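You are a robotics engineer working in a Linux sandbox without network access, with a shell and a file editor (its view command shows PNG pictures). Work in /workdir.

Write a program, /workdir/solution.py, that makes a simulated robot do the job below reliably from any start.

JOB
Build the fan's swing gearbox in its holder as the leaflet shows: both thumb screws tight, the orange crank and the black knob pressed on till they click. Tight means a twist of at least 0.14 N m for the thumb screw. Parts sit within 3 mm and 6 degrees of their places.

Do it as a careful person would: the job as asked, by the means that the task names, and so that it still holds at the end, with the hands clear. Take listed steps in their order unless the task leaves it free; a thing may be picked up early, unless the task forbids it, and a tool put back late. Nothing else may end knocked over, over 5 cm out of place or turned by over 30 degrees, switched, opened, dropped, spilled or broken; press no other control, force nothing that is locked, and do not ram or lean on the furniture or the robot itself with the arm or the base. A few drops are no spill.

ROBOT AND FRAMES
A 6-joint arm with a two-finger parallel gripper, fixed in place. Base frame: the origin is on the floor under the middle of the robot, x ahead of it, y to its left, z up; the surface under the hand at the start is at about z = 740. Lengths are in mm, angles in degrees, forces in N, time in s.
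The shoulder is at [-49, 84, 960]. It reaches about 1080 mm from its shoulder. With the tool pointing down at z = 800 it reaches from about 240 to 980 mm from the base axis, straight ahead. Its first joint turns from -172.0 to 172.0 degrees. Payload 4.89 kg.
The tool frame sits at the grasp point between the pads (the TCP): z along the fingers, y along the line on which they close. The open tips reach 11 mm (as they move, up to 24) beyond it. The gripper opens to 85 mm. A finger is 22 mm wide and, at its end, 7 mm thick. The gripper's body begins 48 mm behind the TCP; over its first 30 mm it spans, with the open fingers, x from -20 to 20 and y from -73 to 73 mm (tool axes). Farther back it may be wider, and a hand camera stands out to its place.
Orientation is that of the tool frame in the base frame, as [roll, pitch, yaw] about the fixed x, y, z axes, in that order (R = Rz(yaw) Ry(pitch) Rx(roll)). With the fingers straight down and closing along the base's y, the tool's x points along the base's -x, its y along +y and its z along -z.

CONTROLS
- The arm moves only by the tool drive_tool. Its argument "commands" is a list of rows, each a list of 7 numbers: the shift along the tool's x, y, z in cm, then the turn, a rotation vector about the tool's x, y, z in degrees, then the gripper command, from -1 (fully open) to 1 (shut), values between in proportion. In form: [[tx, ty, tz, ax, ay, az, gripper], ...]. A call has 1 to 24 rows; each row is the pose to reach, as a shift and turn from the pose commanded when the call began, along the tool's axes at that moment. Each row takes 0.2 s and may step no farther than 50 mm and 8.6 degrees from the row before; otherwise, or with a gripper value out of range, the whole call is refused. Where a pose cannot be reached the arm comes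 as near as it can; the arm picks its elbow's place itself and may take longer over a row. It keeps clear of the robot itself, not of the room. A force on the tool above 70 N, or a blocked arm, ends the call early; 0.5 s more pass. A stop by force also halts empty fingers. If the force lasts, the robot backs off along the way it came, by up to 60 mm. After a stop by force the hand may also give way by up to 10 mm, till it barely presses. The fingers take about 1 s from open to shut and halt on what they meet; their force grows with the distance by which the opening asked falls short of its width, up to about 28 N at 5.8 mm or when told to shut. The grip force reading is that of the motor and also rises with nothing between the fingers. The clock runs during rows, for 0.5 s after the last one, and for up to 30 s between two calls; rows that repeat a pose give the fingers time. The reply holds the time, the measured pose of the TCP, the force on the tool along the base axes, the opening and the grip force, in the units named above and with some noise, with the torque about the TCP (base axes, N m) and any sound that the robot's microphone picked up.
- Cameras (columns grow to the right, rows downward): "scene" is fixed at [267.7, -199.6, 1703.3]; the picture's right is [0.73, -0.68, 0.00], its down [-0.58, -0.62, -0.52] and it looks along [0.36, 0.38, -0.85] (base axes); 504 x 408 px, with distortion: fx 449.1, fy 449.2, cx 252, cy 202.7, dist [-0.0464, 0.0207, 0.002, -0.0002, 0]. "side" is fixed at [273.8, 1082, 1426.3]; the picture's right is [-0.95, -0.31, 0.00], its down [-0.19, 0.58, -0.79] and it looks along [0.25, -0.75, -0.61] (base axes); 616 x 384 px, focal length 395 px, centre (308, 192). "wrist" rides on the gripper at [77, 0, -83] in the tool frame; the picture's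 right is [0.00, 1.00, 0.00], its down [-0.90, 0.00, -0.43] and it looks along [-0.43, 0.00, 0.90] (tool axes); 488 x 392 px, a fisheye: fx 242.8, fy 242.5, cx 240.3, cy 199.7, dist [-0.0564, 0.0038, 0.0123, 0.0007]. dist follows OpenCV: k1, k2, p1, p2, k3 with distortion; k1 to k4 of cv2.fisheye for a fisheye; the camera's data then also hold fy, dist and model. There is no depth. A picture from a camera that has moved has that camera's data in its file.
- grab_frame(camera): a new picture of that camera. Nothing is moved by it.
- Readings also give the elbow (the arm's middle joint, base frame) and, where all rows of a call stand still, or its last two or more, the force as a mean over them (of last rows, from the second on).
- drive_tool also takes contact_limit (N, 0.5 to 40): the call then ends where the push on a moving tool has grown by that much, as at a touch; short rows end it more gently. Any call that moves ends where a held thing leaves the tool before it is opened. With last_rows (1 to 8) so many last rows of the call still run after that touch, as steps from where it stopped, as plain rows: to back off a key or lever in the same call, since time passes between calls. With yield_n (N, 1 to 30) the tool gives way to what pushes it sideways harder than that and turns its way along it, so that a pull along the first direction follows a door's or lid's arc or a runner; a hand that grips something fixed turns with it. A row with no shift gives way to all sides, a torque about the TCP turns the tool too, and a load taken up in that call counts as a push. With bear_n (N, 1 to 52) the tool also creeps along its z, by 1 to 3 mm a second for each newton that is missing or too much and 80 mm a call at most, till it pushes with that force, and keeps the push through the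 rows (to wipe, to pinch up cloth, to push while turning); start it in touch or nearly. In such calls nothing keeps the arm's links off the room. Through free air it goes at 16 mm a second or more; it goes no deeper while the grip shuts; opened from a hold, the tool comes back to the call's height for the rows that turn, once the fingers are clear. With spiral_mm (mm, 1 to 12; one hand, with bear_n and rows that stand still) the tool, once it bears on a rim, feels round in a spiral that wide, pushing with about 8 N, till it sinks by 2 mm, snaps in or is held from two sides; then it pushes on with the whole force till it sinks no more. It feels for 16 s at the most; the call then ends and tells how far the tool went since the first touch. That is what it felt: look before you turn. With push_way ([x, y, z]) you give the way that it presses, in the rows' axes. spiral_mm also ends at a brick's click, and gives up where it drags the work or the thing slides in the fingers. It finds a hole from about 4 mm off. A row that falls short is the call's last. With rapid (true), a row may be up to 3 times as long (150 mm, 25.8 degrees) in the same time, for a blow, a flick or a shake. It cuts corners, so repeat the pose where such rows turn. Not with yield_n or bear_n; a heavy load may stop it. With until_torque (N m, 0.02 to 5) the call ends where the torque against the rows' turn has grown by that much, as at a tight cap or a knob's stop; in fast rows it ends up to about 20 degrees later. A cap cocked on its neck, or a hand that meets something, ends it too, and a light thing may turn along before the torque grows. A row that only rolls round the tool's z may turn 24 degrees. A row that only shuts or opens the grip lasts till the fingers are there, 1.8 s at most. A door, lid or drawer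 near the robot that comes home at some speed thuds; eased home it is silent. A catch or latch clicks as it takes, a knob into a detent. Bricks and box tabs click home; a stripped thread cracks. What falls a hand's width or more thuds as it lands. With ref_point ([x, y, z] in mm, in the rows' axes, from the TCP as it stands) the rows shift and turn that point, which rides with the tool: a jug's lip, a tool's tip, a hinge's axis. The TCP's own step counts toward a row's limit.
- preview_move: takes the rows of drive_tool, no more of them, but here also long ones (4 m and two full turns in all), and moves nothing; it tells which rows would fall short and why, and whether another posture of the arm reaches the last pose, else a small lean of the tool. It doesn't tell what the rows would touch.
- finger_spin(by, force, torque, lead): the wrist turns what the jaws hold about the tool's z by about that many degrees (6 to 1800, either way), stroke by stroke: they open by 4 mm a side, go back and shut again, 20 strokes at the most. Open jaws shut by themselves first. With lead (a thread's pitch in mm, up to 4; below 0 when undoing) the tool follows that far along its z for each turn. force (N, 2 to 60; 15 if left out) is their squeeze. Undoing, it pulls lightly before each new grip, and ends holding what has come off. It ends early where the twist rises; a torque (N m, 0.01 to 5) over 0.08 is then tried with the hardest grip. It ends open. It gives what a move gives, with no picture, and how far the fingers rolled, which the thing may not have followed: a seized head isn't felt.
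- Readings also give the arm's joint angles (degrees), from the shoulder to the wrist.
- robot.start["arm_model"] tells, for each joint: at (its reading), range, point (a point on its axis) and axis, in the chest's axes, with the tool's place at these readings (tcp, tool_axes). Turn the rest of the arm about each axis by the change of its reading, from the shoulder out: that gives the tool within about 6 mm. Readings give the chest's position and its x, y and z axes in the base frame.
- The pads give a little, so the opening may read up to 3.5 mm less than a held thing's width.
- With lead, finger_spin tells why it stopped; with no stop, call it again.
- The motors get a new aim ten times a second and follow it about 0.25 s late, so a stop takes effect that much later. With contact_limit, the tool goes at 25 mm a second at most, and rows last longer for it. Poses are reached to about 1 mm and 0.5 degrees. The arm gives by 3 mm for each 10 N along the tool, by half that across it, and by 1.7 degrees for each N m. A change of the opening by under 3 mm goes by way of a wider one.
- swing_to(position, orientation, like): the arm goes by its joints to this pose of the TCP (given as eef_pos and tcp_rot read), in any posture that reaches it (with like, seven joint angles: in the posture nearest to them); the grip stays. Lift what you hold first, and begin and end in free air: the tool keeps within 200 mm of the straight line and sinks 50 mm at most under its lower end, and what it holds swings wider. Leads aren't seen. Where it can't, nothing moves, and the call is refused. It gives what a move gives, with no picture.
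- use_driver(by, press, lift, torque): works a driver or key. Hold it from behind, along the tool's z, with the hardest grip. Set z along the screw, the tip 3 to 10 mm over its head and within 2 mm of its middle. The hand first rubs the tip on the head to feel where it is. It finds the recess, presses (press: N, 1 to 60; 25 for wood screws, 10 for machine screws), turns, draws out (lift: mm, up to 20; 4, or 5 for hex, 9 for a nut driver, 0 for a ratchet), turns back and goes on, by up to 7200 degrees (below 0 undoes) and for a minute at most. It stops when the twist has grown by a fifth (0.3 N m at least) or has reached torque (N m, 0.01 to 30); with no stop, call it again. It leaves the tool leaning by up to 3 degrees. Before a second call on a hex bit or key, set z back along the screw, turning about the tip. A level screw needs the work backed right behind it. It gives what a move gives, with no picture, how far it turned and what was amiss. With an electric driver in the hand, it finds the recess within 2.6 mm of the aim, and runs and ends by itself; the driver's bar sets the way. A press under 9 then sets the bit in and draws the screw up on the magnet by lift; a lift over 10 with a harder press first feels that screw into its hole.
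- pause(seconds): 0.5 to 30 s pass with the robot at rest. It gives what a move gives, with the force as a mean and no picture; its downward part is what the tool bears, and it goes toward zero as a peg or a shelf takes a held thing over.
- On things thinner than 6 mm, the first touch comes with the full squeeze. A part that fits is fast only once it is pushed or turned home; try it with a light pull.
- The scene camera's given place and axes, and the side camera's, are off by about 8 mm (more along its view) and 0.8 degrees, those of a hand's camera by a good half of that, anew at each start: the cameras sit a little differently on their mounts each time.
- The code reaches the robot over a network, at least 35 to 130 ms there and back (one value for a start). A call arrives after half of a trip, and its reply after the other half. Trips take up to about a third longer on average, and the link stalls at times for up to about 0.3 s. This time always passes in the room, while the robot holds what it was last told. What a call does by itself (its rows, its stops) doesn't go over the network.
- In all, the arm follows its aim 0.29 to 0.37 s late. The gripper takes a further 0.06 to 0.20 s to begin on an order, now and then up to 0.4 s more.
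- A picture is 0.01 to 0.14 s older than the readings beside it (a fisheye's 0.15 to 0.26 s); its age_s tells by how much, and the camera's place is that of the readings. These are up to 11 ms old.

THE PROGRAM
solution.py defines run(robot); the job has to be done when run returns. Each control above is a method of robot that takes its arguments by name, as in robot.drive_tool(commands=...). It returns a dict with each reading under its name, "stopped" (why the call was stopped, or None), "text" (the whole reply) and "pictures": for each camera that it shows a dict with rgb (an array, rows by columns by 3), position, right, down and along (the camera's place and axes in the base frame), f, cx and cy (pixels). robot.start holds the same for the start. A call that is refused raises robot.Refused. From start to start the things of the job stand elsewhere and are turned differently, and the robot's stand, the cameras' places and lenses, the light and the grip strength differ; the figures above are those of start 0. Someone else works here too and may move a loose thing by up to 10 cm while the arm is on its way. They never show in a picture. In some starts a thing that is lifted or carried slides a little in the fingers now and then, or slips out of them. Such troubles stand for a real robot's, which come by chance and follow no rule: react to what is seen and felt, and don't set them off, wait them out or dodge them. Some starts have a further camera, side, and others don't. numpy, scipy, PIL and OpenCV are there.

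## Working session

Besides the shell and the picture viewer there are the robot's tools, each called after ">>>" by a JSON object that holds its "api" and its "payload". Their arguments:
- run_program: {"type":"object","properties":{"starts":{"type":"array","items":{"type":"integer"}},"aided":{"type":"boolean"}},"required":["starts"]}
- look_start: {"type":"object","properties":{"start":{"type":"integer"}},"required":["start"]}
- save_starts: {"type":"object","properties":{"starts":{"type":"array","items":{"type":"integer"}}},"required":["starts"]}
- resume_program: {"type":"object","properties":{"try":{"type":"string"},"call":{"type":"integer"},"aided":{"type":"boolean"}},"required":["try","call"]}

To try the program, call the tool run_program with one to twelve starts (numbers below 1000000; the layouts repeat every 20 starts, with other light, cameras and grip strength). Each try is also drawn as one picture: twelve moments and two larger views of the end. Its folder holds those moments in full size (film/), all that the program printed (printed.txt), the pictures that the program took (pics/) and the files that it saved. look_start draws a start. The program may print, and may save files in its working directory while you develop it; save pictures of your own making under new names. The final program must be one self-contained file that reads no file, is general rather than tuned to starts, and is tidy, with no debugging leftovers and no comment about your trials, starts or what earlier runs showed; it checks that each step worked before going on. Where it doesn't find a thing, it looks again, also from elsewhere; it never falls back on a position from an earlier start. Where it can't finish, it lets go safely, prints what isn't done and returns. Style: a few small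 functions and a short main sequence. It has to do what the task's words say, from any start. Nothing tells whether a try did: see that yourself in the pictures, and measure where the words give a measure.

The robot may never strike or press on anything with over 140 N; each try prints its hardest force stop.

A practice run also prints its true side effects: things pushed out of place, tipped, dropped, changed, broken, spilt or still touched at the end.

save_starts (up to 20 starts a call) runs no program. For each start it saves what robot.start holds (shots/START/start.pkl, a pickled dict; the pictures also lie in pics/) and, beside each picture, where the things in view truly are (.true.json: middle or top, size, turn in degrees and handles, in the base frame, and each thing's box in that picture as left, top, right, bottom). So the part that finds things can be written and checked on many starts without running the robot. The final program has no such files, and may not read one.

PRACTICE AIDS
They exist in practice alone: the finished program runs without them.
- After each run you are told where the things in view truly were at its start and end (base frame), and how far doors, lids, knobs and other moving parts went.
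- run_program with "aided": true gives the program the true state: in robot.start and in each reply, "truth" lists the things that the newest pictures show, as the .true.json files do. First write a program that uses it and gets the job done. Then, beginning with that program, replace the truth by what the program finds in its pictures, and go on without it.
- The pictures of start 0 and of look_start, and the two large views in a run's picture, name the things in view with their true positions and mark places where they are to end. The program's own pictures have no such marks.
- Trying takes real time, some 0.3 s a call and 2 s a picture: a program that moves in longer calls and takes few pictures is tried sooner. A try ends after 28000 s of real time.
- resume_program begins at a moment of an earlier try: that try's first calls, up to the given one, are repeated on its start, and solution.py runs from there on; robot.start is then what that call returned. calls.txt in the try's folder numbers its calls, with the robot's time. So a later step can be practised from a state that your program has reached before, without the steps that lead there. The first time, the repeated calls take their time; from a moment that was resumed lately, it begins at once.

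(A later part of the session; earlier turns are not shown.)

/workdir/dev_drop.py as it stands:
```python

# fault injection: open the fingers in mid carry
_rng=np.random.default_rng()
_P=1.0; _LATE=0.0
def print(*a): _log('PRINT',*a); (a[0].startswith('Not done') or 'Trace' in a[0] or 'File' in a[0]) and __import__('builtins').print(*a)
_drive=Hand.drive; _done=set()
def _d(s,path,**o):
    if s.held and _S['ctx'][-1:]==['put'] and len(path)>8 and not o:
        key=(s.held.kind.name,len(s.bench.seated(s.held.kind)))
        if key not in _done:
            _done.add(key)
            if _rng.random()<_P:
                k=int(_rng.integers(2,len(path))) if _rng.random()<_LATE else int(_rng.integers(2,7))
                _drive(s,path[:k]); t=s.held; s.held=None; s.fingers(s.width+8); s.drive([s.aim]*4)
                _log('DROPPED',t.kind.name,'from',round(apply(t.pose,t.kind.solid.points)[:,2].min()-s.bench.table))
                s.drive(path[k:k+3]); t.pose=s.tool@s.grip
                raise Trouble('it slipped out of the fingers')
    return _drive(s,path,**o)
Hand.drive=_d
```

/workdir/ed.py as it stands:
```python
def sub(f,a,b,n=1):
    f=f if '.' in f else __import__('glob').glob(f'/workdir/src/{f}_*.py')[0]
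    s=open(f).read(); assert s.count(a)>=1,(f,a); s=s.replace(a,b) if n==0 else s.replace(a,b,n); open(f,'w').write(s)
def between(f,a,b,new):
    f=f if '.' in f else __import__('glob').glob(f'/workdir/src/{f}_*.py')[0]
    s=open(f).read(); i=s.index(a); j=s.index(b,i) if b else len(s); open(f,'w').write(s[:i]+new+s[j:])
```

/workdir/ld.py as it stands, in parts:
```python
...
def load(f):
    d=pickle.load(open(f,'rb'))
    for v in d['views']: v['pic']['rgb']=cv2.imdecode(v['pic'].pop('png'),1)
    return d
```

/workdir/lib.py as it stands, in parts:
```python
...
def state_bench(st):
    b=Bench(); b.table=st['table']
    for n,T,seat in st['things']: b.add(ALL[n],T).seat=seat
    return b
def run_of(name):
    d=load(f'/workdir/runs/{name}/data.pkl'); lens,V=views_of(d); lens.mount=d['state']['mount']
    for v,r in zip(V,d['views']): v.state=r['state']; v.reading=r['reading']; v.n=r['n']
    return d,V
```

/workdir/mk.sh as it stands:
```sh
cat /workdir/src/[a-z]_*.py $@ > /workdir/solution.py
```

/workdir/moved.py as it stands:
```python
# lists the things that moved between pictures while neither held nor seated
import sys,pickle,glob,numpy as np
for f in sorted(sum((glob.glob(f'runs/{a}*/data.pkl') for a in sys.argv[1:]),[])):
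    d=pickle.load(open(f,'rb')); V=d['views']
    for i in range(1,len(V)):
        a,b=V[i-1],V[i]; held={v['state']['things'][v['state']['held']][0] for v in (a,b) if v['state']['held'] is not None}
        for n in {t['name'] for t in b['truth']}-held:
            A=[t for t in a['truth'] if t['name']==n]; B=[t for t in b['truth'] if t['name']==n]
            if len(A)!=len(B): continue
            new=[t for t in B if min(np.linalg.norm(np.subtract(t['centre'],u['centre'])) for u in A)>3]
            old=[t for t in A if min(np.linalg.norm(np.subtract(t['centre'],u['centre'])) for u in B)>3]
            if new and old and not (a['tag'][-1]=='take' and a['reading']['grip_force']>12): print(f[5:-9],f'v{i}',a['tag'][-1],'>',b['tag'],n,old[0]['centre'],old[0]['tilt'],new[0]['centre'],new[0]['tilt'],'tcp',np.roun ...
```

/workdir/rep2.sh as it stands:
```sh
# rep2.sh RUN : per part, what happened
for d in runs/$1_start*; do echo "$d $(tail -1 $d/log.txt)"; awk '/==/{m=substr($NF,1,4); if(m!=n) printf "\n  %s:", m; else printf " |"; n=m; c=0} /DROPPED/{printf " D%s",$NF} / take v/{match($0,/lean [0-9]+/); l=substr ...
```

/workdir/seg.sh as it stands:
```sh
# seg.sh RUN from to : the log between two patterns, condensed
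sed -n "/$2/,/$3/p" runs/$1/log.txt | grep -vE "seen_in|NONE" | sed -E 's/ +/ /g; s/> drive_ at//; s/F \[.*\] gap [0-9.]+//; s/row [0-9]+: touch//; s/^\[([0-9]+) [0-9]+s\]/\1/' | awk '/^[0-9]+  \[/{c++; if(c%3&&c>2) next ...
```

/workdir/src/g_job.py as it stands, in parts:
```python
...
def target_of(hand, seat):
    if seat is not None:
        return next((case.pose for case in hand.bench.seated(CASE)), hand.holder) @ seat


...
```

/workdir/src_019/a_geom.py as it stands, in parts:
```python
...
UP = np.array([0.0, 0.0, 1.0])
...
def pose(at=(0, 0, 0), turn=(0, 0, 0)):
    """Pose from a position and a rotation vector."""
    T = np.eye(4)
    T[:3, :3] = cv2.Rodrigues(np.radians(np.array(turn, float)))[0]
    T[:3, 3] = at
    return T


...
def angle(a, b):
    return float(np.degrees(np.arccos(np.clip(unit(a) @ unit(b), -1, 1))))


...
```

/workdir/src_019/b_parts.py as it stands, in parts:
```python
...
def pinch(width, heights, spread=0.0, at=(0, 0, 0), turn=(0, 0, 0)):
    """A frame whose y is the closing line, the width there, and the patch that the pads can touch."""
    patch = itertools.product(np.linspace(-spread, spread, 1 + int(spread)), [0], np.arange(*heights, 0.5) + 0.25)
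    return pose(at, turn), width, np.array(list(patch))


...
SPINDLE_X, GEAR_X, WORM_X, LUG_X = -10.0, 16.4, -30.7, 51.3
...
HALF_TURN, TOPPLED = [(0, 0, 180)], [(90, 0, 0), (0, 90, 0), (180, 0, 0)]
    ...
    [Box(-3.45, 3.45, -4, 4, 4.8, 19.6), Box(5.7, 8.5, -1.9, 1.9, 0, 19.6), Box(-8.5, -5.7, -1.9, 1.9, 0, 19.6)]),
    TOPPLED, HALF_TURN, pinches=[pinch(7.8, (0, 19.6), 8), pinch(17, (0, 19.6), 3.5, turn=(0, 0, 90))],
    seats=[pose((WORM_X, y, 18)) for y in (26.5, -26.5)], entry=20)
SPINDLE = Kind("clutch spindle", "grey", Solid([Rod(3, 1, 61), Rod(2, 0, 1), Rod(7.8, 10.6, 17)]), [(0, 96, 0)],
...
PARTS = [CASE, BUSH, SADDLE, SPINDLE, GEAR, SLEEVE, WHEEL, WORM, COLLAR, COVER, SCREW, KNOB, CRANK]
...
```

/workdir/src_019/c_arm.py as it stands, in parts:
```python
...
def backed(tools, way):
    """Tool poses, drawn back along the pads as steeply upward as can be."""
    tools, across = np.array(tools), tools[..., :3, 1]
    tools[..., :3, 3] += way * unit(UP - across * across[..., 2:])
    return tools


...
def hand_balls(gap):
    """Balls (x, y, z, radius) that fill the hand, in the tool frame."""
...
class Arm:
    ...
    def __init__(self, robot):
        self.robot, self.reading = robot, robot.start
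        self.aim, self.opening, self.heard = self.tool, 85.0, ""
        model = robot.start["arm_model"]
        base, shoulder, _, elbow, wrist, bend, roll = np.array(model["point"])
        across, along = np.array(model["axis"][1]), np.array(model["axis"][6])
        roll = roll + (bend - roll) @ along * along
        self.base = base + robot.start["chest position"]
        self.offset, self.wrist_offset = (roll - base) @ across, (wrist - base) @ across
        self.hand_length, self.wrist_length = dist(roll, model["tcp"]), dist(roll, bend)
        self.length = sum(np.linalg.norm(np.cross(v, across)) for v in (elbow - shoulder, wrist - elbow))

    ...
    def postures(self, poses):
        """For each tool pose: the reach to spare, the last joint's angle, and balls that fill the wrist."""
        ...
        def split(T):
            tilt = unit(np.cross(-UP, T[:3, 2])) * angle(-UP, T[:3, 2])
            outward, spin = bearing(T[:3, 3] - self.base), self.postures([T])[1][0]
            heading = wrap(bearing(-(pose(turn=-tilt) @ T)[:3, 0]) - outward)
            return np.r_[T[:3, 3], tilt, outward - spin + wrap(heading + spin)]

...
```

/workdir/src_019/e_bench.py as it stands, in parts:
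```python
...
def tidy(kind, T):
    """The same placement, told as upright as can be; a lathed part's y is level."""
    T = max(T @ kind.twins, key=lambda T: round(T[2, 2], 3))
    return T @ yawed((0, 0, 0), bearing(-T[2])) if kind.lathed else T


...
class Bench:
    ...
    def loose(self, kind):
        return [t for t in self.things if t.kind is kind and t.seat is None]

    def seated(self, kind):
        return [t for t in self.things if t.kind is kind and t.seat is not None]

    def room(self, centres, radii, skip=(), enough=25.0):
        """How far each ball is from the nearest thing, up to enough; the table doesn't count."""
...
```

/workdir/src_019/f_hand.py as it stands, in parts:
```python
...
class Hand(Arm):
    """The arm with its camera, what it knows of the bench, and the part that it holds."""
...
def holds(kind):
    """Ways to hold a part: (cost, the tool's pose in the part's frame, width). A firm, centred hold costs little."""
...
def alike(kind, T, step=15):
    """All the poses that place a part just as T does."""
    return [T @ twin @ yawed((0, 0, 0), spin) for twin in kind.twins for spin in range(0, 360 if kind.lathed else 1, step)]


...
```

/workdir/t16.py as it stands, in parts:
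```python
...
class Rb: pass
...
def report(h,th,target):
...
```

```bash
cd /workdir; sh rep2.sh 021
```

```text
runs/021_start50 [977 2061s] cpu 351.611191302
  case: T0/0@0 D37 | T0/0@0 | T14/14@14 <put it doesn't go in> | sd T0/0@0 ok(t2)  bush: T0/1@0 D36 | T0/1@0 ok(t3) | T0/1@0 D35 | T0/1@0 ok(t3)  sadd: T0/0@0 D36 | T0/0@0 ok(t3) | T90/90@0 | sd T90/90@45 D37 | T90/90@45 ok(t1)  spin: T0/0@0 D37 | T96/95@51 ok(t1)  gear: T0/0@0 D35 | T0/0@0 | <take it is not where it was seen> | <take it is not where it was seen> | T33/32@18 ok(t1)  slee: T0/0@0 D39 | T0/0@0 ok(t2)  whee: T0/0@0 D36 | T0/0@0 ok(t1)  shaf: T90/14@15 D38 | T88/15@15 ok(t1)  coll: T0/0@0 D24 | T0/0@0 ok(t2)  cove: T6/6@6 D25 | T6/6@5 ok(t1)  scre: T180/180@60 | sd T0/0@0 D25 | T90/90@45 ok(t1) | T180/180@60 | | T180/180@60 | sd T180/180@60 | sd T66/65@36 D37 | T66/65@36 ok(t3) ok(t3) ok(t3)  knob: T0/0@0 D53 | T90/90@30 ok(t1)  cran: T0/0@0 D36 | T0/0@0 ok(t1)
runs/021_start51 [798 1683s] cpu 273.775967467
  case: T0/0@0 | sd T0/0@30 D37 | T0/0@30 ok(t1)  bush: T0/1@0 D36 | T0/0@0 ok(t1) | T0/0@0 D35 | T0/0@0 ok(t1)  sadd: T0/0@0 D36 | T0/0@0 ok(t1) | T0/0@0 D35 | T0/0@0 ok(t1)  spin: T0/0@0 D37 | T96/109@6 | sd T96/95@51 ok(t2)  gear: T0/0@0 D37 | T0/0@0 ok(t1)  slee: T0/0@0 D37 | T0/0@0 ok(t2)  whee: T0/0@0 D36 | T0/0@0 ok(t1)  shaf: T90/15@0 D39 | T90/15@0 ok(t1)  coll: T0/0@0 D36 | T0/0@0 ok(t2)  cove: T0/0@0 D37 | T0/0@0 ok(t1)  scre: T0/0@0 D24 | T0/0@0 ok(t1) | T180/180@60 | sd T66/66@36 D52 | T66/66@36 ok(t1) ok(t1) ok(t1)  knob: T0/0@0 D44 | T0/0@0 ok(t1)  cran: T0/0@0 D35 | T0/0@0 ok(t1)
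runs/021_start52 [267 572s] cpu 165.099180143
  case: T0/0@0 D37 | T0/0@0 ok(t1)  bush: T0/0@0 D36 | T0/1@0 ok(t1) | T0/1@0 D24 | T0/1@0 ok(t3)  sadd: T0/1@30 D37 | T0/1@30 ok(t1) | <take the fingers can't get at it> | <take the fingers can't get at it> | <take the fingers can't get at it> | <take the fingers can't get at it> | <take the fingers can't get at it> | <take the fingers can't get at it> | <take the fingers can't get at it> | <take the fingers can't get at it> | <take the fingers can't get at it> | <take the fingers can't get at it> | <take the fingers can't get at it> | <take the fingers can't get at it>
runs/021_start53 [787 1606s] cpu 264.384482359
  case: T0/0@0 D36 | T0/0@0 ok(t1)  bush: T0/0@0 D24 | T0/1@15 ok(t1) | T0/0@0 D36 | T0/180@0 ok(t1)  sadd: T0/0@0 D36 | T0/0@0 ok(t1) | T90/89@0 | sd T90/90@45 D37 | T90/90@45 ok(t1)  spin: T0/0@0 D36 | T0/0@0 ok(t1)  gear: T0/0@0 D36 | T0/0@0 ok(t1)  slee: T0/0@0 D36 | <take the fingers didn't close on it> | T90/90@60 ok(t2)  whee: T0/0@0 D23 | T0/0@0 ok(t1)  shaf: T90/15@0 D36 | T90/15@0 ok(t1)  coll: T0/0@0 D25 | T0/0@0 ok(t2)  cove: T0/0@0 D48 | T0/0@0 ok(t1)  scre: T0/1@0 D36 | T0/1@0 ok(t1) | T66/66@21 D25 | T66/66@21 ok(t3) ok(t3) ok(t3)  knob: T0/0@0 D62 | T0/0@0 ok(t1)  cran: T0/0@0 D74 | T0/0@0 ok(t1)
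```

```bash
cd /workdir && sed -n '/== worm saddle/,$p' runs/021_start52/log.txt | grep -v seen_in | cut -c1-170 | head -32; grep -m12 discover runs/021_start52/log.txt | grep saddle; python moved.py 021 2>&1 | grep -E "start52" | head; cat t16.py; cat show.py
```

```text
[159 339s]  == worm saddle
[164 349s]   follow v59 0.71 err [ 0.1  0.2 -0.1] tilt 0/0 yaw -147/32 
[164 349s]   discover v59 worm saddle NONE 
[166 359s]   follow v60 0.71 err [ 0.1  0.1 -0.1] tilt 0/0 yaw -148/32 
[170 365s]  take v61 w 7.8 gap 7.6 gf 34.3 lean 30 tip [ 2.6  0.  14.6] err [ 0.1  0.1 -0.1] tilt 0/1 yaw -148/32 
[170 365s]   choose_end v61 drop 0.0 final True head -180 lean 30 
[173 370s]   DROPPED worm saddle from 37
[174 371s]   TROUBLE put it slipped out of the fingers gap 7.6
[174 371s] PRINT Trying to fit the worm saddle: it slipped out of the fingers.
[174 371s]  == worm saddle
[178 379s]   follow v63 0.70 err [ 0.1  0.6 -0.1] tilt 0/0 yaw -54/126 
[178 379s]   discover v63 worm saddle NONE 
[181 392s]   follow v64 0.73 err [ 0.1  0.5 -0.1] tilt 0/0 yaw -55/126 
[185 397s]  take v65 w 7.8 gap 7.4 gf 33.4 lean 30 tip [ 2.7  0.  15.2] err [ 0.1  0.5 -0.1] tilt 0/1 yaw -55/126 
[185 397s]   choose_end v65 drop 0.0 final True head -180 lean 30 
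[189 405s]   measure_grip v67 None mid [ 0.26  0.09 29.92] err [ 0.  -0.1  0.3] tilt 0/1 yaw -45/136 
[189 405s]   choose_end v67 drop 0.0 final True head -179 lean 30 
[192 408s]      > drive_ at [-30.87  26.27  17.96] err [-0.5 -0.2 -0.1] tilt 0/0 yaw -45/136 F [0.5, 1.0, -0.2] gap 7.4   row 19: touch
[192 412s]   lower v67 True drop 0.0 
[196 417s]  is_seated v68 True err [-0.2  0.9 -0.1] tilt 0/0 yaw -45/136 
[196 417s]  == worm saddle
[201 429s]   follow v70 0.08 err [ -4.  -96.1  43.2] tilt 9/90 yaw -133/-147 
[201 429s]   discover v70 worm saddle NONE 
[217 459s]   discover v78 worm saddle err [ 0.6 -0.5  0.1] tilt 90/90 yaw 36/-147 cpu 4
[222 473s]   follow v80 0.52 err [ 0.2 -0.9  0.1] tilt 90/90 yaw 34/-147 
[222 473s]   discover v80 worm saddle NONE 
[222 473s]   TROUBLE take the fingers can't get at it gap 7.4
[222 473s] PRINT Trying to fit the worm saddle: the fingers can't get at it.
[222 473s]  == worm saddle
[226 482s]   follow v82 0.52 err [ 0.3 -0.9  0.1] tilt 90/90 yaw 34/-147 
[226 482s]   discover v82 worm saddle NONE 
[226 482s]   TROUBLE take the fingers can't get at it gap 7.4
from lib import *
import sys
class Rb: pass
def hand_of(s,run='014'):
    r=Rb(); r.start=pickle.load(open(f'shots/{s%20}/start.pkl','rb')); h=Hand(r); h.bench=bench_of(f'runs/{run}_start{s}/bench.pkl'); h.holder=h.bench.things[0].pose; return h
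def report(h,th,target):
    t=time.time(); k=th.kind
    try: G,w=choose_grasp(h,th,target)
    except Trouble as e: return f'{k.name} FAIL t{time.time()-t:.1f}'
    hold=inv(th.pose)@G; ends,c,dr,fin=destinations(h,th,target); cost,i=cheapest(h,th,ends,hold,c,(w,w+6),99)
    if i is None: return f'{k.name} NO END'
    P=inv(h.holder)@ends[i]@hold
    room=h.room(np.array([ends[i]@hold]),hand_balls(w+6),th,12.)[0][0]
    return f"{k.name:15s} w{w} tip{apply(hold,(0,0,tip_depth(w))).round(1)} lean {angle(G[:3,2],-UP):.0f}/{angle(P[:3,2],-UP):.0f} head {bearing(-P[:3,0]):.0f} final {fin[i]} tilt {angle(tidy(k,ends[i])[:3,2],UP):.0f} drop {dr[i]} room {room:.1f} cost {cost:.1f} t{time.time()-t:.1f}"
def go(s):
    h=hand_of(s); o=[str(s)]
    for k in PARTS:
        for seat in k.seats:
            if not h.bench.loose(k): continue
            th=h.bench.loose(k)[0]; o.append(report(h,th,h.holder@seat)); th.pose=h.holder@seat; th.seat=seat
    return '\n'.join(o)
if __name__=='__main__':
    import multiprocessing as mp
    print('\n'.join(mp.Pool(2).map(go,[int(a) for a in sys.argv[1:]],1)))
from lib import *
import sys
# show.py 'run:kind:v1,v2' ... : crops about the believed pose
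ims=[]; cache={}; n=int(os.environ.get('N',200)); dots=int(os.environ.get('DOTS',1))
for a in sys.argv[1:]:
    name,kn,vs=a.split(':')
    if name not in cache: cache[name]=run_of(name)
    d,V=cache[name]
    for i in map(int,vs.split(',')):
        v=V[i]; b=state_bench(v.state)
        if kn=='': ims.append(cv2.resize(np.clip(v.rgb[...,::-1],0,255).astype(np.uint8),(n,n*392//488),interpolation=cv2.INTER_AREA)); continue
        k=next(k for k in PARTS if k.name.endswith(kn)); c=[t for t in b.things if t.kind is k]
        t=min(c,key=lambda t:dist(t.middle,v.tool[:3,3]))
        ims.append(crop(v,k.solid,t.pose,n,[u for u in b.things if u is not t],text=f'{name[-3:]} v{i}',pad=int(os.environ.get('PAD',30)),dots=dots))
mont(ims,'v/a.png',int(os.environ.get('C',6)))
```

View /workdir/runs/021_start52/film.png

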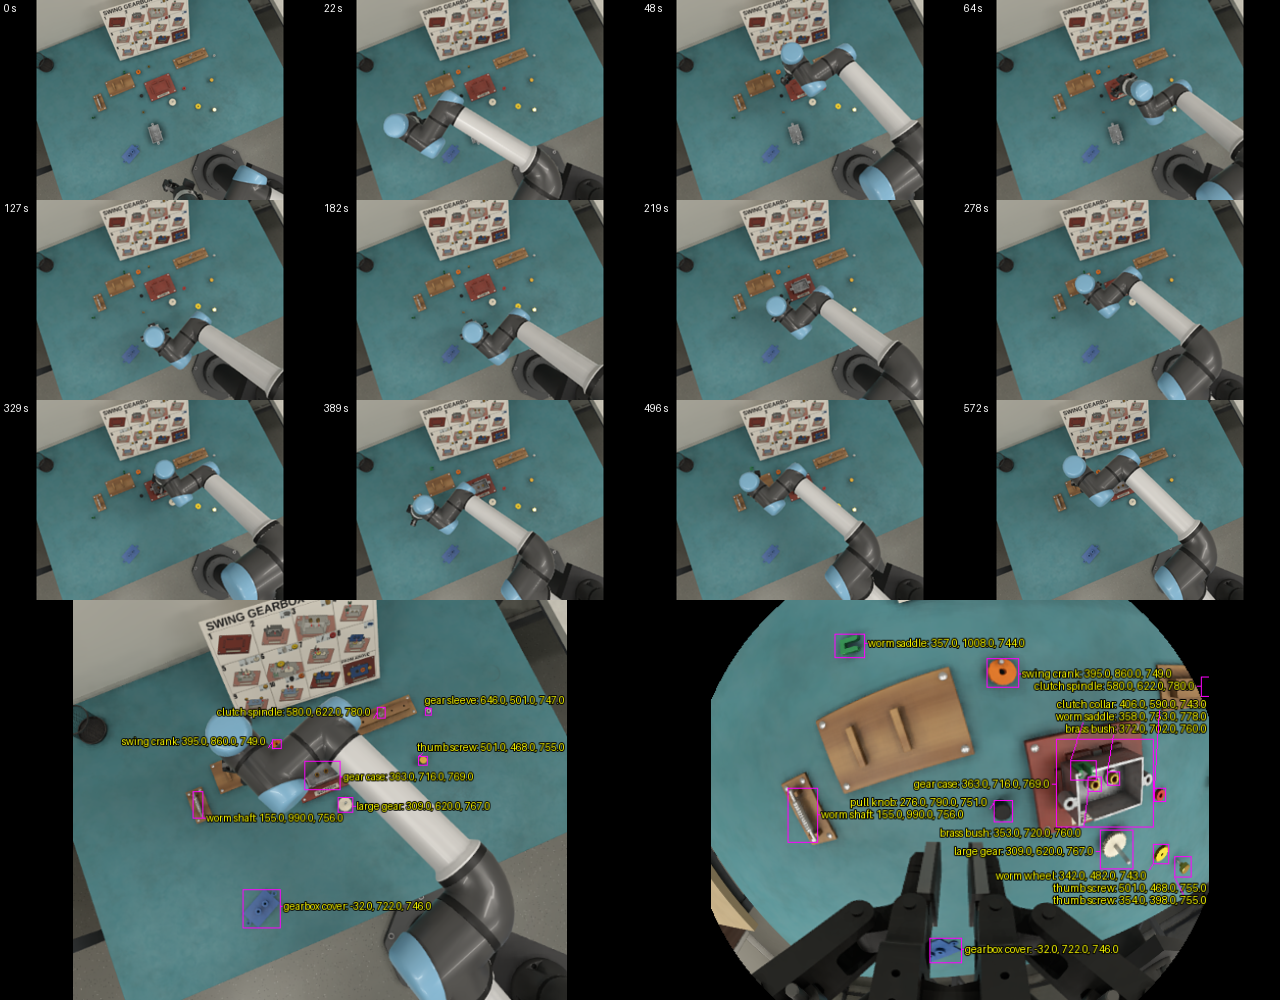

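```bash
cd /workdir && cat > /tmp/e.py <<'EOF'
from ed import *
sub('b','''    TOPPLED, HALF_TURN, pinches=[pinch(7.8, (0, 19.6), 8), pinch(17, (0, 19.6), 3.5, turn=(0, 0, 90))],
    seats=[pose((WORM_X, y, 18)) for y in (26.5, -26.5)], entry=20)''','''    TOPPLED, HALF_TURN, seats=[pose((WORM_X, y, 18)) for y in (26.5, -26.5)], entry=20,
    pinches=[pinch(7.8, (0, 19.6), 8), pinch(17, (0, 19.6), 3.5, turn=(0, 0, 90)), pinch(19.6, (-4, 4), 8, (0, 0, 9.8), (90, 0, 0))])''')
EOF
PYTHONPATH=. python /tmp/e.py; cat > t24.py <<'EOF'
# t24.py run kindEnding [view] : plan a grasp offline from the state at a view
from t16 import *
d,V=run_of(sys.argv[1]); v=V[int(sys.argv[3]) if len(sys.argv)>3 else -1]; s=int(sys.argv[1].split('start')[1])
r=Rb(); r.start=pickle.load(open(f'shots/{s%20}/start.pkl','rb')); h=Hand(r); h.bench=state_bench(v.state); h.holder=v.state['holder']; h.base=h.base-r.start['chest position']+v.reading['chest position']
k=next(k for k in PARTS if k.name.endswith(sys.argv[2]))
for th in h.bench.loose(k): print(th.middle,report(h,th,target_of(h,k.seats[len(h.bench.seated(k))])))
EOF
export OMP_NUM_THREADS=1 OPENBLAS_NUM_THREADS=1; python t24.py 021_start52 saddle; sh seg.sh 021_start50 "== large gear" "== gear sleeve" | grep -v PRINT; sed -n '/== gear sleeve/,/== worm wheel/p' runs/021_start53/log.txt | grep -vE "PRINT|NONE" | cut -c1-150 | head -24
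```

```text
[ 357.41 1006.96  744.09] worm saddle FAIL t1.8
396 == large gear
400 follow v114 0.70 err [ 0.4 -0.7 0. ] tilt 0/0 
402 follow v115 0.72 err [ 0.4 -0.7 0. ] tilt 0/0 
406 take v116 w 6 gap 6.0 gf 20.5 lean 0 tip [ 0. 0.1 31.5] err [ 0.4 -0.7 -1. ] tilt 0/0 
406 choose_end v116 drop 0.0 final True head 127 lean 0 
409 DROPPED large gear from 35
410 TROUBLE put it slipped out of the fingers gap 6.0
410 == large gear
414 follow v118 0.02 err [14. 80. 65.] tilt 0/0 
414 discover v118 large gear err [-0.5 -1. 0. ] tilt 0/0 
418 follow v120 0.73 err [-0.2 -0.3 0. ] tilt 0/0 
420 follow v121 0.74 err [-0.1 -0.3 0. ] tilt 0/0 
424 take v122 w 6 gap 6.4 gf 21.0 lean 0 tip [ 0. 0.1 30.8] err [-0.1 -0.3 -1. ] tilt 0/0 
424 choose_end v122 drop 0.0 final True head 125 lean 0 
425  [ 66.76 -68.82 40.3 ] err [-6.3 58. 53.3] tilt 1/30  row 8: the held thing left the tool
426 TROUBLE put it slipped out of the fingers gap 0.1
426 == large gear
430 follow v124 0.02 err [-20.3 68. 53.3] tilt 1/30 
430 discover v124 large gear err [-3.2 4.9 12. ] tilt 33/30 
434 follow v126 0.18 err [-19.2 15.9 12. ] tilt 33/30 
434 discover v126 large gear err [-5.1 3. 6.6] tilt 25/30 
436 follow v127 0.38 err [-17.1 11.9 -0.1] tilt 33/28 
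436 TROUBLE take it is not where it was seen gap 0.1
436 == large gear
440 follow v129 0.09 err [-32.1 21.9 -0.1] tilt 33/30 
440 discover v129 large gear err [-3.2 2.7 7. ] tilt 33/30 
444 follow v131 0.22 err [-20.2 13.7 7. ] tilt 33/30 
444 discover v131 large gear err [-5.1 3.5 6.6] tilt 26/30 
446 follow v132 0.33 err [-15.7 8.5 -0.1] tilt 33/33 
446 TROUBLE take it is not where it was seen gap 0.1
446 == large gear
450 follow v134 0.20 err [-15.7 8.5 -0.1] tilt 33/33 
450 discover v134 large gear err [-0.1 0. -0.1] tilt 33/33 
452 follow v135 0.71 err [-0.1 -0. -0.1] tilt 33/33 
456 take v136 w 6 gap 6.1 gf 20.7 lean 18 tip [-1.8 -0.2 43.4] err [-0.1 -0. -0.1] tilt 33/32 
456 choose_end v136 drop 0.0 final True head -0 lean 15 
460 measure_grip v138 None mid [ 2.23 0.11 40.16] err [ 0.4 -0.3 -0.8] tilt 0/1 
460 choose_end v138 drop 0.0 final True head -0 lean 15 
463  [16.69 -0.17 5.72] err [ 0.3 -0.1 -1.3] tilt 0/1  
463 lower v138 True drop 0.0 
467 is_seated v139 True err [-0.8 0.1 0. ] tilt 0/0 
467 == gear sleeve
[329 646s]  == gear sleeve
[333 653s]   follow v115 0.92 err [0.2 0.5 0.3] tilt 0/0 
[335 656s]   follow v116 0.90 err [0.2 0.4 0.3] tilt 0/0 
[335 656s]   seen_in_place v116 0.91 lift 0 
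[339 662s]  take v117 w 11.8 gap 12.0 gf 24.5 lean 0 tip [-0.9 -0.7  3.5] err [ 0.2  0.4 -0.7] tilt 0/0 
[339 662s]   choose_end v117 drop 0.0 final True head 37 lean 0 
[342 666s]   DROPPED gear sleeve from 36
[343 667s]   TROUBLE put it slipped out of the fingers gap 12.0
[343 667s]  == gear sleeve
[347 673s]   follow v119 0.02 err [26.2 83.3 37.1] tilt 0/90 
[347 673s]   discover v119 gear sleeve err [ 0.1 -0.3 -0.3] tilt 90/90 
[351 680s]   follow v121 0.86 err [ 0.1 -0.3 -0.3] tilt 90/90 
[354 690s]   follow v122 0.83 err [ 0.1 -0.4 -0.3] tilt 90/90 
[354 690s]   seen_in_place v122 0.82 lift 0 
[359 698s]   TROUBLE take the fingers didn't close on it gap 0.0
[359 698s]  == gear sleeve
[364 707s]   follow v124 0.02 err [20.1 60.6 -0.3] tilt 90/90 
[364 707s]   discover v124 gear sleeve err [ 0.1  0.2 -0.3] tilt 90/90 
[368 714s]   follow v126 0.83 err [ 0.1  0.3 -0.3] tilt 90/90 
[371 723s]   follow v127 0.80 err [ 0.2  0.3 -0.3] tilt 90/90 
[371 723s]   seen_in_place v127 0.75 lift 0 
[375 728s]  take v128 w 11.8 gap 12.0 gf 25.2 lean 60 tip [-4.  -0.   8.2] err [ 0.2  0.3 -0.3] tilt 90/90 
[375 728s]   choose_end v128 drop 0.0 final True head 90 lean 30 
[380 739s]   measure_grip v130 None mid [-4.04 -0.02 25.23] err [-0.4 -0.2 -0. ] tilt 0/0 
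```

```bash
cd /workdir && cat >> t24.py <<'EOF'
if len(sys.argv)>4:
    lies=np.array(alike(k,tidy(k,th.pose))); rows=[]
    for cost,G,w in holds(k):
        T=lies@G; spare,spin,_=h.postures(T); room,height,_=h.room(T,hand_balls(w+10),th,12.)
        for i in range(len(T)):
            lean=angle(T[i,:3,2],-UP)
            if lean<72 and height[i]>.7: rows.append((round(spare[i]),w,round(lean),round(spin[i]),round(room[i],1),round(height[i],1),round(cost,1),round(h.postures(backed(T[i:i+1],60))[0][0])))
    for w in {r[1] for r in rows}:
        for l in sorted({r[2] for r in rows}):
            c=[r for r in rows if r[1]==w and r[2]==l]
            if c: print(*max(c))
    print(h.base,h.length,h.offset,h.wrist_length,h.hand_length)
EOF
export OMP_NUM_THREADS=1 OPENBLAS_NUM_THREADS=1; python t24.py 021_start52 saddle -1 x
```

```text
[ 357.41 1006.96  744.09] worm saddle FAIL t1.8
-123 17 0 122 12.0 5.8 5.7 -128
-80 17 15 120 8.6 1.3 6.4 -84
-50 17 30 119 6.9 2.2 4.2 -52
-27 17 45 121 3.0 2.0 4.6 -25
-21 17 60 127 -3.4 2.5 4.7 -14
-121 19.6 0 33 12.0 6.2 5.8 -127
-71 19.6 15 35 12.0 1.2 7.6 -74
-39 19.6 30 34 12.0 1.8 4.0 -40
-18 19.6 45 30 -0.4 1.4 4.6 -14
-19 19.6 60 -156 -14.2 1.9 4.4 -10
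[ 59.9   0.  960. ] 817.0150797733388 133.97768212415085 100.0748033706535 242.11142082625463
```

```bash
cd /workdir && sed -i 's/_P=1.0; _LATE=0.0/_P=0.55; _LATE=1.0/' dev_drop.py && sed -i "s/_log('DROPPED',t.kind.name,'from',/_log('DROPPED',t.kind.name,apply(inv(s.holder),t.middle).round(0),'from',/" dev_drop.py && sh mk.sh dev_log.py dev_drop.py; python -c "import solution"
```

```text
(no output)
```

>>> {"api": "run_program", "payload": {"starts": [54,55,56,57,58,59], "aided": true}}

```text
start 54: the program ran to its end; ended at 2043 s after 1148 calls; force stops 0; side effects: none; picture: runs/022_start54/film.png
truly, at the start (base frame, mm): gear case middle [46.0, 897.0, 759.0], turned 33.0 degrees; brass bush middle [476.0, 396.0, 746.0], turned -43.0 degrees; brass bush middle [212.0, 621.0, 746.0], turned 75.0 degrees; worm saddle middle [384.0, 699.0, 750.0], turned -26.0 degrees; worm saddle middle [296.0, 449.0, 750.0], turned 131.0 degrees; large gear middle [243.0, 341.0, 767.0], turned -115.0 degrees; clutch spindle middle [580.0, 481.0, 780.0], turned -45.0 degrees; worm wheel middle [614.0, 311.0, 743.0], turned -84.0 degrees; clutch collar middle [428.0, 423.0, 743.0], turned -42.0 degrees; gear sleeve middle [629.0, 551.0, 747.0], turned -94.0 degrees; worm shaft middle [155.0, 849.0, 756.0], turned -45.0 degrees; gearbox cover middle [196.0, 440.0, 746.0], turned 48.0 degrees; thumb screw middle [452.0, 701.0, 755.0], turned 52.0 degrees; thumb screw middle [619.0, 471.0, 760.0], turned -35.0 degrees; pull knob middle [588.0, 609.0, 751.0], turned 18.0 degrees; swing crank middle [522.0, 310.0, 749.0], turned 120.0 degrees
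truly, at the end (base frame, mm): gear case middle [362.0, 575.0, 769.0], turned -45.0 degrees; brass bush middle [372.0, 561.0, 760.0], turned -86.0 degrees; worm saddle middle [320.0, 575.0, 778.0], turned 135.0 degrees; worm saddle middle [357.0, 613.0, 778.0], turned 135.0 degrees; large gear middle [89.0, 275.0, 764.0], turned -109.0 degrees; clutch spindle middle [353.0, 580.0, 787.0], turned 100.0 degrees; worm wheel middle [614.0, 311.0, 743.0], turned -84.0 degrees; clutch collar middle [428.0, 423.0, 743.0], turned -42.0 degrees; gear sleeve middle [629.0, 551.0, 747.0], turned -94.0 degrees; worm shaft middle [155.0, 849.0, 756.0], turned -45.0 degrees; gearbox cover middle [196.0, 440.0, 746.0], turned 48.0 degrees; thumb screw middle [452.0, 701.0, 755.0], turned 52.0 degrees; thumb screw middle [619.0, 471.0, 760.0], turned -35.0 degrees; pull knob middle [588.0, 609.0, 751.0], turned 18.0 degrees; swing crank middle [522.0, 310.0, 749.0], turned 120.0 degrees
Not done: could not fit the large gear. Parts still to be fitted: large gear, gear sleeve, worm wheel, worm shaft, clutch collar, gearbox cover, thumb screw, pull knob, swing crank.

start 55: the program ran to its end; ended at 2358 s after 1318 calls; force stops 0; side effects: none; picture: runs/022_start55/film.png
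truly, at the start (base frame, mm): gear case middle [529.0, 522.0, 759.0], turned 178.0 degrees; brass bush middle [542.0, 408.0, 746.0], turned 43.0 degrees; brass bush middle [502.0, 167.0, 746.0], turned 145.0 degrees; worm saddle middle [388.0, 519.0, 750.0], turned -60.0 degrees; worm saddle middle [439.0, 620.0, 750.0], turned -167.0 degrees; large gear middle [662.0, 321.0, 777.0], turned 32.0 degrees; clutch spindle middle [750.0, 130.0, 780.0], turned -90.0 degrees; worm wheel middle [473.0, 445.0, 743.0], turned -107.0 degrees; clutch collar middle [619.0, 148.0, 743.0], turned -15.0 degrees; gear sleeve middle [604.0, 205.0, 747.0], turned -9.0 degrees; worm shaft middle [710.0, 691.0, 756.0], turned -90.0 degrees; gearbox cover middle [663.0, 464.0, 752.0], turned 109.0 degrees; thumb screw middle [754.0, 34.0, 760.0], turned -42.0 degrees; thumb screw middle [824.0, 226.0, 755.0], turned -17.0 degrees; pull knob middle [606.0, 107.0, 751.0], turned 151.0 degrees; swing crank middle [737.0, -10.0, 749.0], turned 92.0 degrees
truly, at the end (base frame, mm): gear case middle [663.0, 350.0, 769.0], turned -90.0 degrees; brass bush middle [660.0, 360.0, 760.0], turned 46.0 degrees; brass bush middle [660.0, 333.0, 760.0], turned -169.0 degrees; worm saddle middle [686.0, 380.0, 778.0], turned -90.0 degrees; worm saddle middle [633.0, 380.0, 778.0], turned -90.0 degrees; large gear middle [660.0, 333.0, 783.0], turned 147.0 degrees; clutch spindle middle [660.0, 360.0, 787.0], turned 30.0 degrees; worm wheel middle [660.0, 360.0, 776.0], turned -81.0 degrees; clutch collar middle [701.0, 361.0, 758.0], turned 19.0 degrees; gear sleeve middle [660.0, 334.0, 779.0], turned -30.0 degrees; worm shaft middle [659.0, 381.0, 776.0], turned -90.0 degrees; gearbox cover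 middle [663.0, 464.0, 752.0], turned 109.0 degrees; thumb screw middle [754.0, 34.0, 760.0], turned -42.0 degrees; thumb screw middle [824.0, 226.0, 755.0], turned -17.0 degrees; pull knob middle [606.0, 107.0, 751.0], turned 151.0 degrees; swing crank middle [737.0, -10.0, 749.0], turned 92.0 degrees
Not done: could not fit the clutch collar. Parts still to be fitted: clutch collar, gearbox cover, thumb screw, pull knob, swing crank.

start 56: the program ran to its end; ended at 2744 s after 1018 calls; force stops 0; side effects: none; picture: runs/022_start56/film.png
truly, at the start (base frame, mm): gear case middle [150.0, 708.0, 759.0], turned -2.0 degrees; brass bush middle [25.0, 674.0, 746.0], turned -139.0 degrees; brass bush middle [284.0, 962.0, 746.0], turned 149.0 degrees; worm saddle middle [259.0, 565.0, 750.0], turned 159.0 degrees; worm saddle middle [36.0, 774.0, 750.0], turned -147.0 degrees; large gear middle [173.0, 511.0, 767.0], turned -154.0 degrees; clutch spindle middle [545.0, 516.0, 780.0], turned -45.0 degrees; worm wheel middle [337.0, 398.0, 743.0], turned 175.0 degrees; clutch collar middle [430.0, 680.0, 743.0], turned -37.0 degrees; gear sleeve middle [261.0, 478.0, 747.0], turned -54.0 degrees; worm shaft middle [120.0, 884.0, 756.0], turned -45.0 degrees; gearbox cover middle [44.0, 957.0, 746.0], turned -114.0 degrees; thumb screw middle [450.0, 644.0, 755.0], turned -43.0 degrees; thumb screw middle [461.0, 500.0, 755.0], turned -157.0 degrees; pull knob middle [317.0, 765.0, 751.0], turned -112.0 degrees; swing crank middle [578.0, 378.0, 749.0], turned -58.0 degrees
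truly, at the end (base frame, mm): gear case middle [328.0, 610.0, 769.0], turned -45.0 degrees; brass bush middle [318.0, 615.0, 760.0], turned -153.0 degrees; brass bush middle [337.0, 596.0, 760.0], turned -169.0 degrees; worm saddle middle [285.0, 611.0, 778.0], turned -45.0 degrees; worm saddle middle [323.0, 648.0, 778.0], turned -45.0 degrees; large gear middle [173.0, 511.0, 767.0], turned -154.0 degrees; clutch spindle middle [329.0, 601.0, 770.0], turned -118.0 degrees; worm wheel middle [337.0, 398.0, 743.0], turned 175.0 degrees; clutch collar middle [430.0, 680.0, 743.0], turned -37.0 degrees; gear sleeve middle [261.0, 478.0, 747.0], turned -54.0 degrees; worm shaft middle [120.0, 884.0, 756.0], turned -45.0 degrees; gearbox cover middle [44.0, 957.0, 746.0], turned -114.0 degrees; thumb screw middle [418.0, 665.0, 748.0], turned -70.0 degrees; thumb screw middle [461.0, 500.0, 755.0], turned -157.0 degrees; pull knob middle [317.0, 765.0, 751.0], turned -112.0 degrees; swing crank middle [578.0, 378.0, 749.0], turned -58.0 degrees
Not done: could not fit the clutch spindle. Parts still to be fitted: clutch spindle, large gear, gear sleeve, worm wheel, worm shaft, clutch collar, gearbox cover, thumb screw, pull knob, swing crank.

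start 57: the program ran to its end; ended at 1751 s after 830 calls; force stops 0; side effects: none; picture: runs/022_start57/film.png
truly, at the start (base frame, mm): gear case middle [841.0, 220.0, 759.0], turned -86.0 degrees; brass bush middle [880.0, 379.0, 746.0], turned -39.0 degrees; brass bush middle [666.0, 669.0, 746.0], turned 98.0 degrees; worm saddle middle [428.0, 471.0, 750.0], turned -144.0 degrees; worm saddle middle [654.0, 486.0, 750.0], turned -38.0 degrees; large gear middle [682.0, -92.0, 767.0], turned 164.0 degrees; clutch spindle middle [800.0, -20.0, 780.0], turned -90.0 degrees; worm wheel middle [549.0, 236.0, 743.0], turned -74.0 degrees; clutch collar middle [477.0, -10.0, 743.0], turned 26.0 degrees; gear sleeve middle [734.0, 90.0, 747.0], turned 177.0 degrees; worm shaft middle [760.0, 541.0, 756.0], turned -90.0 degrees; gearbox cover middle [657.0, 379.0, 746.0], turned 162.0 degrees; thumb screw middle [855.0, 125.0, 755.0], turned 44.0 degrees; thumb screw middle [868.0, -93.0, 755.0], turned 73.0 degrees; pull knob middle [545.0, 90.0, 751.0], turned 60.0 degrees; swing crank middle [640.0, 174.0, 749.0], turned -58.0 degrees
truly, at the end (base frame, mm): gear case middle [713.0, 200.0, 769.0], turned -90.0 degrees; brass bush middle [710.0, 184.0, 760.0], turned -111.0 degrees; worm saddle middle [736.0, 231.0, 778.0], turned -89.0 degrees; worm saddle middle [683.0, 230.0, 778.0], turned 91.0 degrees; large gear middle [710.0, 183.0, 783.0], turned -168.0 degrees; clutch spindle middle [710.0, 210.0, 787.0], turned -92.0 degrees; worm wheel middle [710.0, 210.0, 776.0], turned 22.0 degrees; clutch collar middle [710.0, 210.0, 783.0], turned -18.0 degrees; gear sleeve middle [710.0, 183.0, 779.0], turned 146.0 degrees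; worm shaft middle [710.0, 230.0, 776.0], turned -89.0 degrees; gearbox cover middle [710.0, 200.0, 794.0], turned -89.0 degrees; thumb screw middle [709.0, 251.0, 794.0], turned 127.0 degrees; thumb screw middle [710.0, 149.0, 794.0], turned -8.0 degrees; pull knob middle [710.0, 210.0, 819.0], turned 57.0 degrees; swing crank middle [710.0, 183.0, 809.0], turned -90.0 degrees; leaflet middle [1026.0, 182.0, 873.0], turned -89.0 degrees

start 58: the program ran to its end; ended at 1317 s after 601 calls; force stops 0; side effects: none; picture: runs/022_start58/film.png
truly, at the start (base frame, mm): gear case middle [572.0, 613.0, 759.0], turned 55.0 degrees; brass bush middle [629.0, 288.0, 746.0], turned 95.0 degrees; brass bush middle [879.0, 288.0, 746.0], turned -114.0 degrees; worm saddle middle [564.0, 288.0, 750.0], turned 30.0 degrees; worm saddle middle [791.0, 558.0, 750.0], turned -149.0 degrees; large gear middle [822.0, 325.0, 767.0], turned 111.0 degrees; clutch spindle middle [850.0, 30.0, 780.0], turned -90.0 degrees; worm wheel middle [752.0, 58.0, 743.0], turned 167.0 degrees; clutch collar middle [758.0, 128.0, 743.0], turned -131.0 degrees; gear sleeve middle [622.0, -95.0, 747.0], turned -73.0 degrees; worm shaft middle [810.0, 591.0, 756.0], turned -90.0 degrees; gearbox cover middle [673.0, 474.0, 746.0], turned -5.0 degrees; thumb screw middle [662.0, 238.0, 755.0], turned 132.0 degrees; thumb screw middle [655.0, 17.0, 755.0], turned -21.0 degrees; pull knob middle [627.0, 126.0, 751.0], turned 78.0 degrees; swing crank middle [689.0, 361.0, 749.0], turned -37.0 degrees
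truly, at the end (base frame, mm): gear case middle [763.0, 250.0, 769.0], turned -90.0 degrees; brass bush middle [760.0, 233.0, 760.0], turned 83.0 degrees; brass bush middle [760.0, 260.0, 760.0], turned -111.0 degrees; worm saddle middle [786.0, 280.0, 778.0], turned 90.0 degrees; worm saddle middle [733.0, 281.0, 778.0], turned -90.0 degrees; large gear middle [761.0, 234.0, 783.0], turned 109.0 degrees; clutch spindle middle [760.0, 260.0, 787.0], turned -85.0 degrees; worm wheel middle [760.0, 260.0, 776.0], turned 119.0 degrees; clutch collar middle [760.0, 260.0, 783.0], turned -71.0 degrees; gear sleeve middle [761.0, 234.0, 779.0], turned -101.0 degrees; worm shaft middle [759.0, 280.0, 776.0], turned -91.0 degrees; gearbox cover middle [761.0, 250.0, 794.0], turned -89.0 degrees; thumb screw middle [760.0, 301.0, 794.0], turned 88.0 degrees; thumb screw middle [760.0, 199.0, 794.0], turned -44.0 degrees; pull knob middle [760.0, 260.0, 819.0], turned -31.0 degrees; swing crank middle [761.0, 234.0, 809.0], turned -91.0 degrees

start 59: the program ran to its end; ended at 4306 s after 1641 calls; force stops 0; side effects: none; picture: runs/022_start59/film.png
truly, at the start (base frame, mm): gear case middle [694.0, 803.0, 759.0], turned 159.0 degrees; brass bush middle [651.0, 201.0, 746.0], turned 176.0 degrees; brass bush middle [783.0, 383.0, 746.0], turned -91.0 degrees; worm saddle middle [458.0, 730.0, 750.0], turned -89.0 degrees; worm saddle middle [640.0, 475.0, 750.0], turned -134.0 degrees; large gear middle [565.0, 521.0, 767.0], turned -126.0 degrees; clutch spindle middle [750.0, 130.0, 780.0], turned -90.0 degrees; worm wheel middle [538.0, 274.0, 743.0], turned -121.0 degrees; clutch collar middle [799.0, 337.0, 743.0], turned -175.0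 degrees; gear sleeve middle [571.0, 418.0, 747.0], turned 109.0 degrees; worm shaft middle [710.0, 691.0, 756.0], turned -90.0 degrees; gearbox cover middle [768.0, 496.0, 754.0], turned 88.0 degrees; thumb screw middle [737.0, 301.0, 755.0], turned -49.0 degrees; thumb screw middle [560.0, 215.0, 755.0], turned -158.0 degrees; pull knob middle [475.0, 3.0, 751.0], turned 70.0 degrees; swing crank middle [479.0, 385.0, 749.0], turned -120.0 degrees
truly, at the end (base frame, mm): gear case middle [663.0, 350.0, 769.0], turned -90.0 degrees; worm saddle middle [633.0, 381.0, 778.0], turned -90.0 degrees; large gear middle [660.0, 334.0, 783.0], turned -122.0 degrees; clutch spindle middle [660.0, 360.0, 787.0], turned 101.0 degrees; worm wheel middle [660.0, 360.0, 776.0], turned -79.0 degrees; worm shaft middle [660.0, 380.0, 776.0], turned 89.0 degrees; gearbox cover middle [660.0, 350.0, 794.0], turned -90.0 degrees; thumb screw middle [660.0, 401.0, 794.0], turned 1.0 degrees; thumb screw middle [660.0, 299.0, 794.0], turned -63.0 degrees; pull knob middle [660.0, 360.0, 819.0], turned 74.0 degrees; swing crank middle [626.0, 400.0, 762.0], turned -127.0 degrees
Not done: could not fit the swing crank. Parts still to be fitted: swing crank.
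```

```bash
cd /workdir; sh rep2.sh 022 | sed -E "s/<take the fingers can't get at it>/NOGRASP/g; s/<locate it is not to be found>/NOTFOUND/g; s/ T0\/[01]@0//g"
```

```text
runs/022_start54 [1148 2043s] cpu 218.651966492
  case: | ok(t1)  bush: ok(t3) | D36 | ok(t1)  sadd: D65 | ok(t3) | D36 | ok(t1)  spin: D37 | T102/101@3 | sd T96/95@51 ok(t2)  gear: D36 | NOTFOUND | NOTFOUND | NOTFOUND | NOTFOUND | NOTFOUND | NOTFOUND | NOTFOUND | NOTFOUND | NOTFOUND | NOTFOUND | NOTFOUND
runs/022_start55 [1318 2358s] cpu 243.149425745
  case: | sd D35 | T177/3@3 | sd ok(t2)  bush: ok(t1) | ok(t1)  sadd: D36 | ok(t1) | ok(t1)  spin: D37 | T110/109@5 | sd T96/95@51 ok(t2)  gear: D83 | T113/102@16 | sd T113/112@55 ok(t2)  slee: D62 | T90/90@45 ok(t2)  whee: D35 | ok(t1)  shaf: T90/15@15 D38 | T90/15@0 ok(t1)  coll: D86 | NOTFOUND | NOTFOUND | NOTFOUND | NOTFOUND | NOTFOUND | NOTFOUND | NOTFOUND | NOTFOUND | NOTFOUND | NOTFOUND | NOTFOUND
runs/022_start56 [1018 2744s] cpu 1021.211125522
  case: ok(t1)  bush: ok(t3) | T0/1@15 D34 | T90/90@0 | sd T90/90@60 ok(t3)  sadd: ok(t1) | | ok(t3)  spin: D40 | T96/68@53 False(t18) <install it doesn't sit in its place> | NOTFOUND | NOTFOUND | NOTFOUND | <take it is not where it was seen> | NOTFOUND | NOTFOUND | NOTFOUND | <take the fingers didn't close on it> | NOTFOUND | NOTFOUND
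runs/022_start57 [830 1751s] cpu 272.885544027
  case: ok(t1)  bush: D36 | ok(t1) | D35 | ok(t1)  sadd: D66 | ok(t1) | D65 | ok(t1)  spin: ok(t1)  gear: D37 | T33/32@18 ok(t1)  slee: D89 | ok(t2)  whee: D99 | T4/0@4 ok(t1)  shaf: T90/14@0 ok(t1)  coll: | ok(t2)  cove: ok(t1)  scre: D52 | T180/180@60 | sd T90/90@30 ok(t2) | T180/180@60 | sd T90/90@45 D57 | T180/180@60 | sd T66/65@36 ok(t1) ok(t1) ok(t1)  knob: | ok(t1)  cran: | | T161/0@8 | sd <take it is not where it was seen> | <take it is not where it was seen> | <take the fingers didn't close on it> | D91 | ok(t1)
runs/022_start58 [601 1317s] cpu 205.359673943
  case: ok(t1)  bush: D36 | ok(t1) | D36 | ok(t3)  sadd: D47 | ok(t1) | ok(t1)  spin: ok(t1)  gear: ok(t1)  slee: D35 | ok(t2)  whee: ok(t1)  shaf: T90/15@15 D45 | T90/15@0 ok(t1)  coll: ok(t2)  cove: D24 | ok(t1)  scre: ok(t4) | ok(t3) ok(t3) ok(t3)  knob: D76 | T75/76@15 ok(t1)  cran: ok(t1)
runs/022_start59 [1641 4306s] cpu 1617.623016341
  case: T0/0@30 D37 | T0/0@15 ok(t3)  bush: D35 | ok(t1) | T0/180@0 D47 | T90/90@0 | sd T90/89@45 | sd ok(t3)  sadd: ok(t1) | D67 | T90/90@30 ok(t4)  spin: D39 | T102/102@3 | sd T96/95@51 ok(t2)  gear: D38 | T33/32@33 ok(t1)  slee: D89 | T90/89@45 ok(t1)  whee: ok(t1)  shaf: T90/15@15 D37 | T90/149@0 ok(t1)  coll: D97 | T0/180@0 ok(t2)  cove: T8/8@8 ok(t1)  scre: D53 | T180/180@60 | sd T180/180@60 | sd T90/90@45 ok(t1) | T66/66@36 ok(t1) ok(t1) ok(t1)  knob: ok(t1)  cran: D92 | NOTFOUND | NOTFOUND | NOTFOUND | NOTFOUND | NOTFOUND | NOTFOUND | NOTFOUND | NOTFOUND | NOTFOUND | NOTFOUND | NOTFOUND
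```

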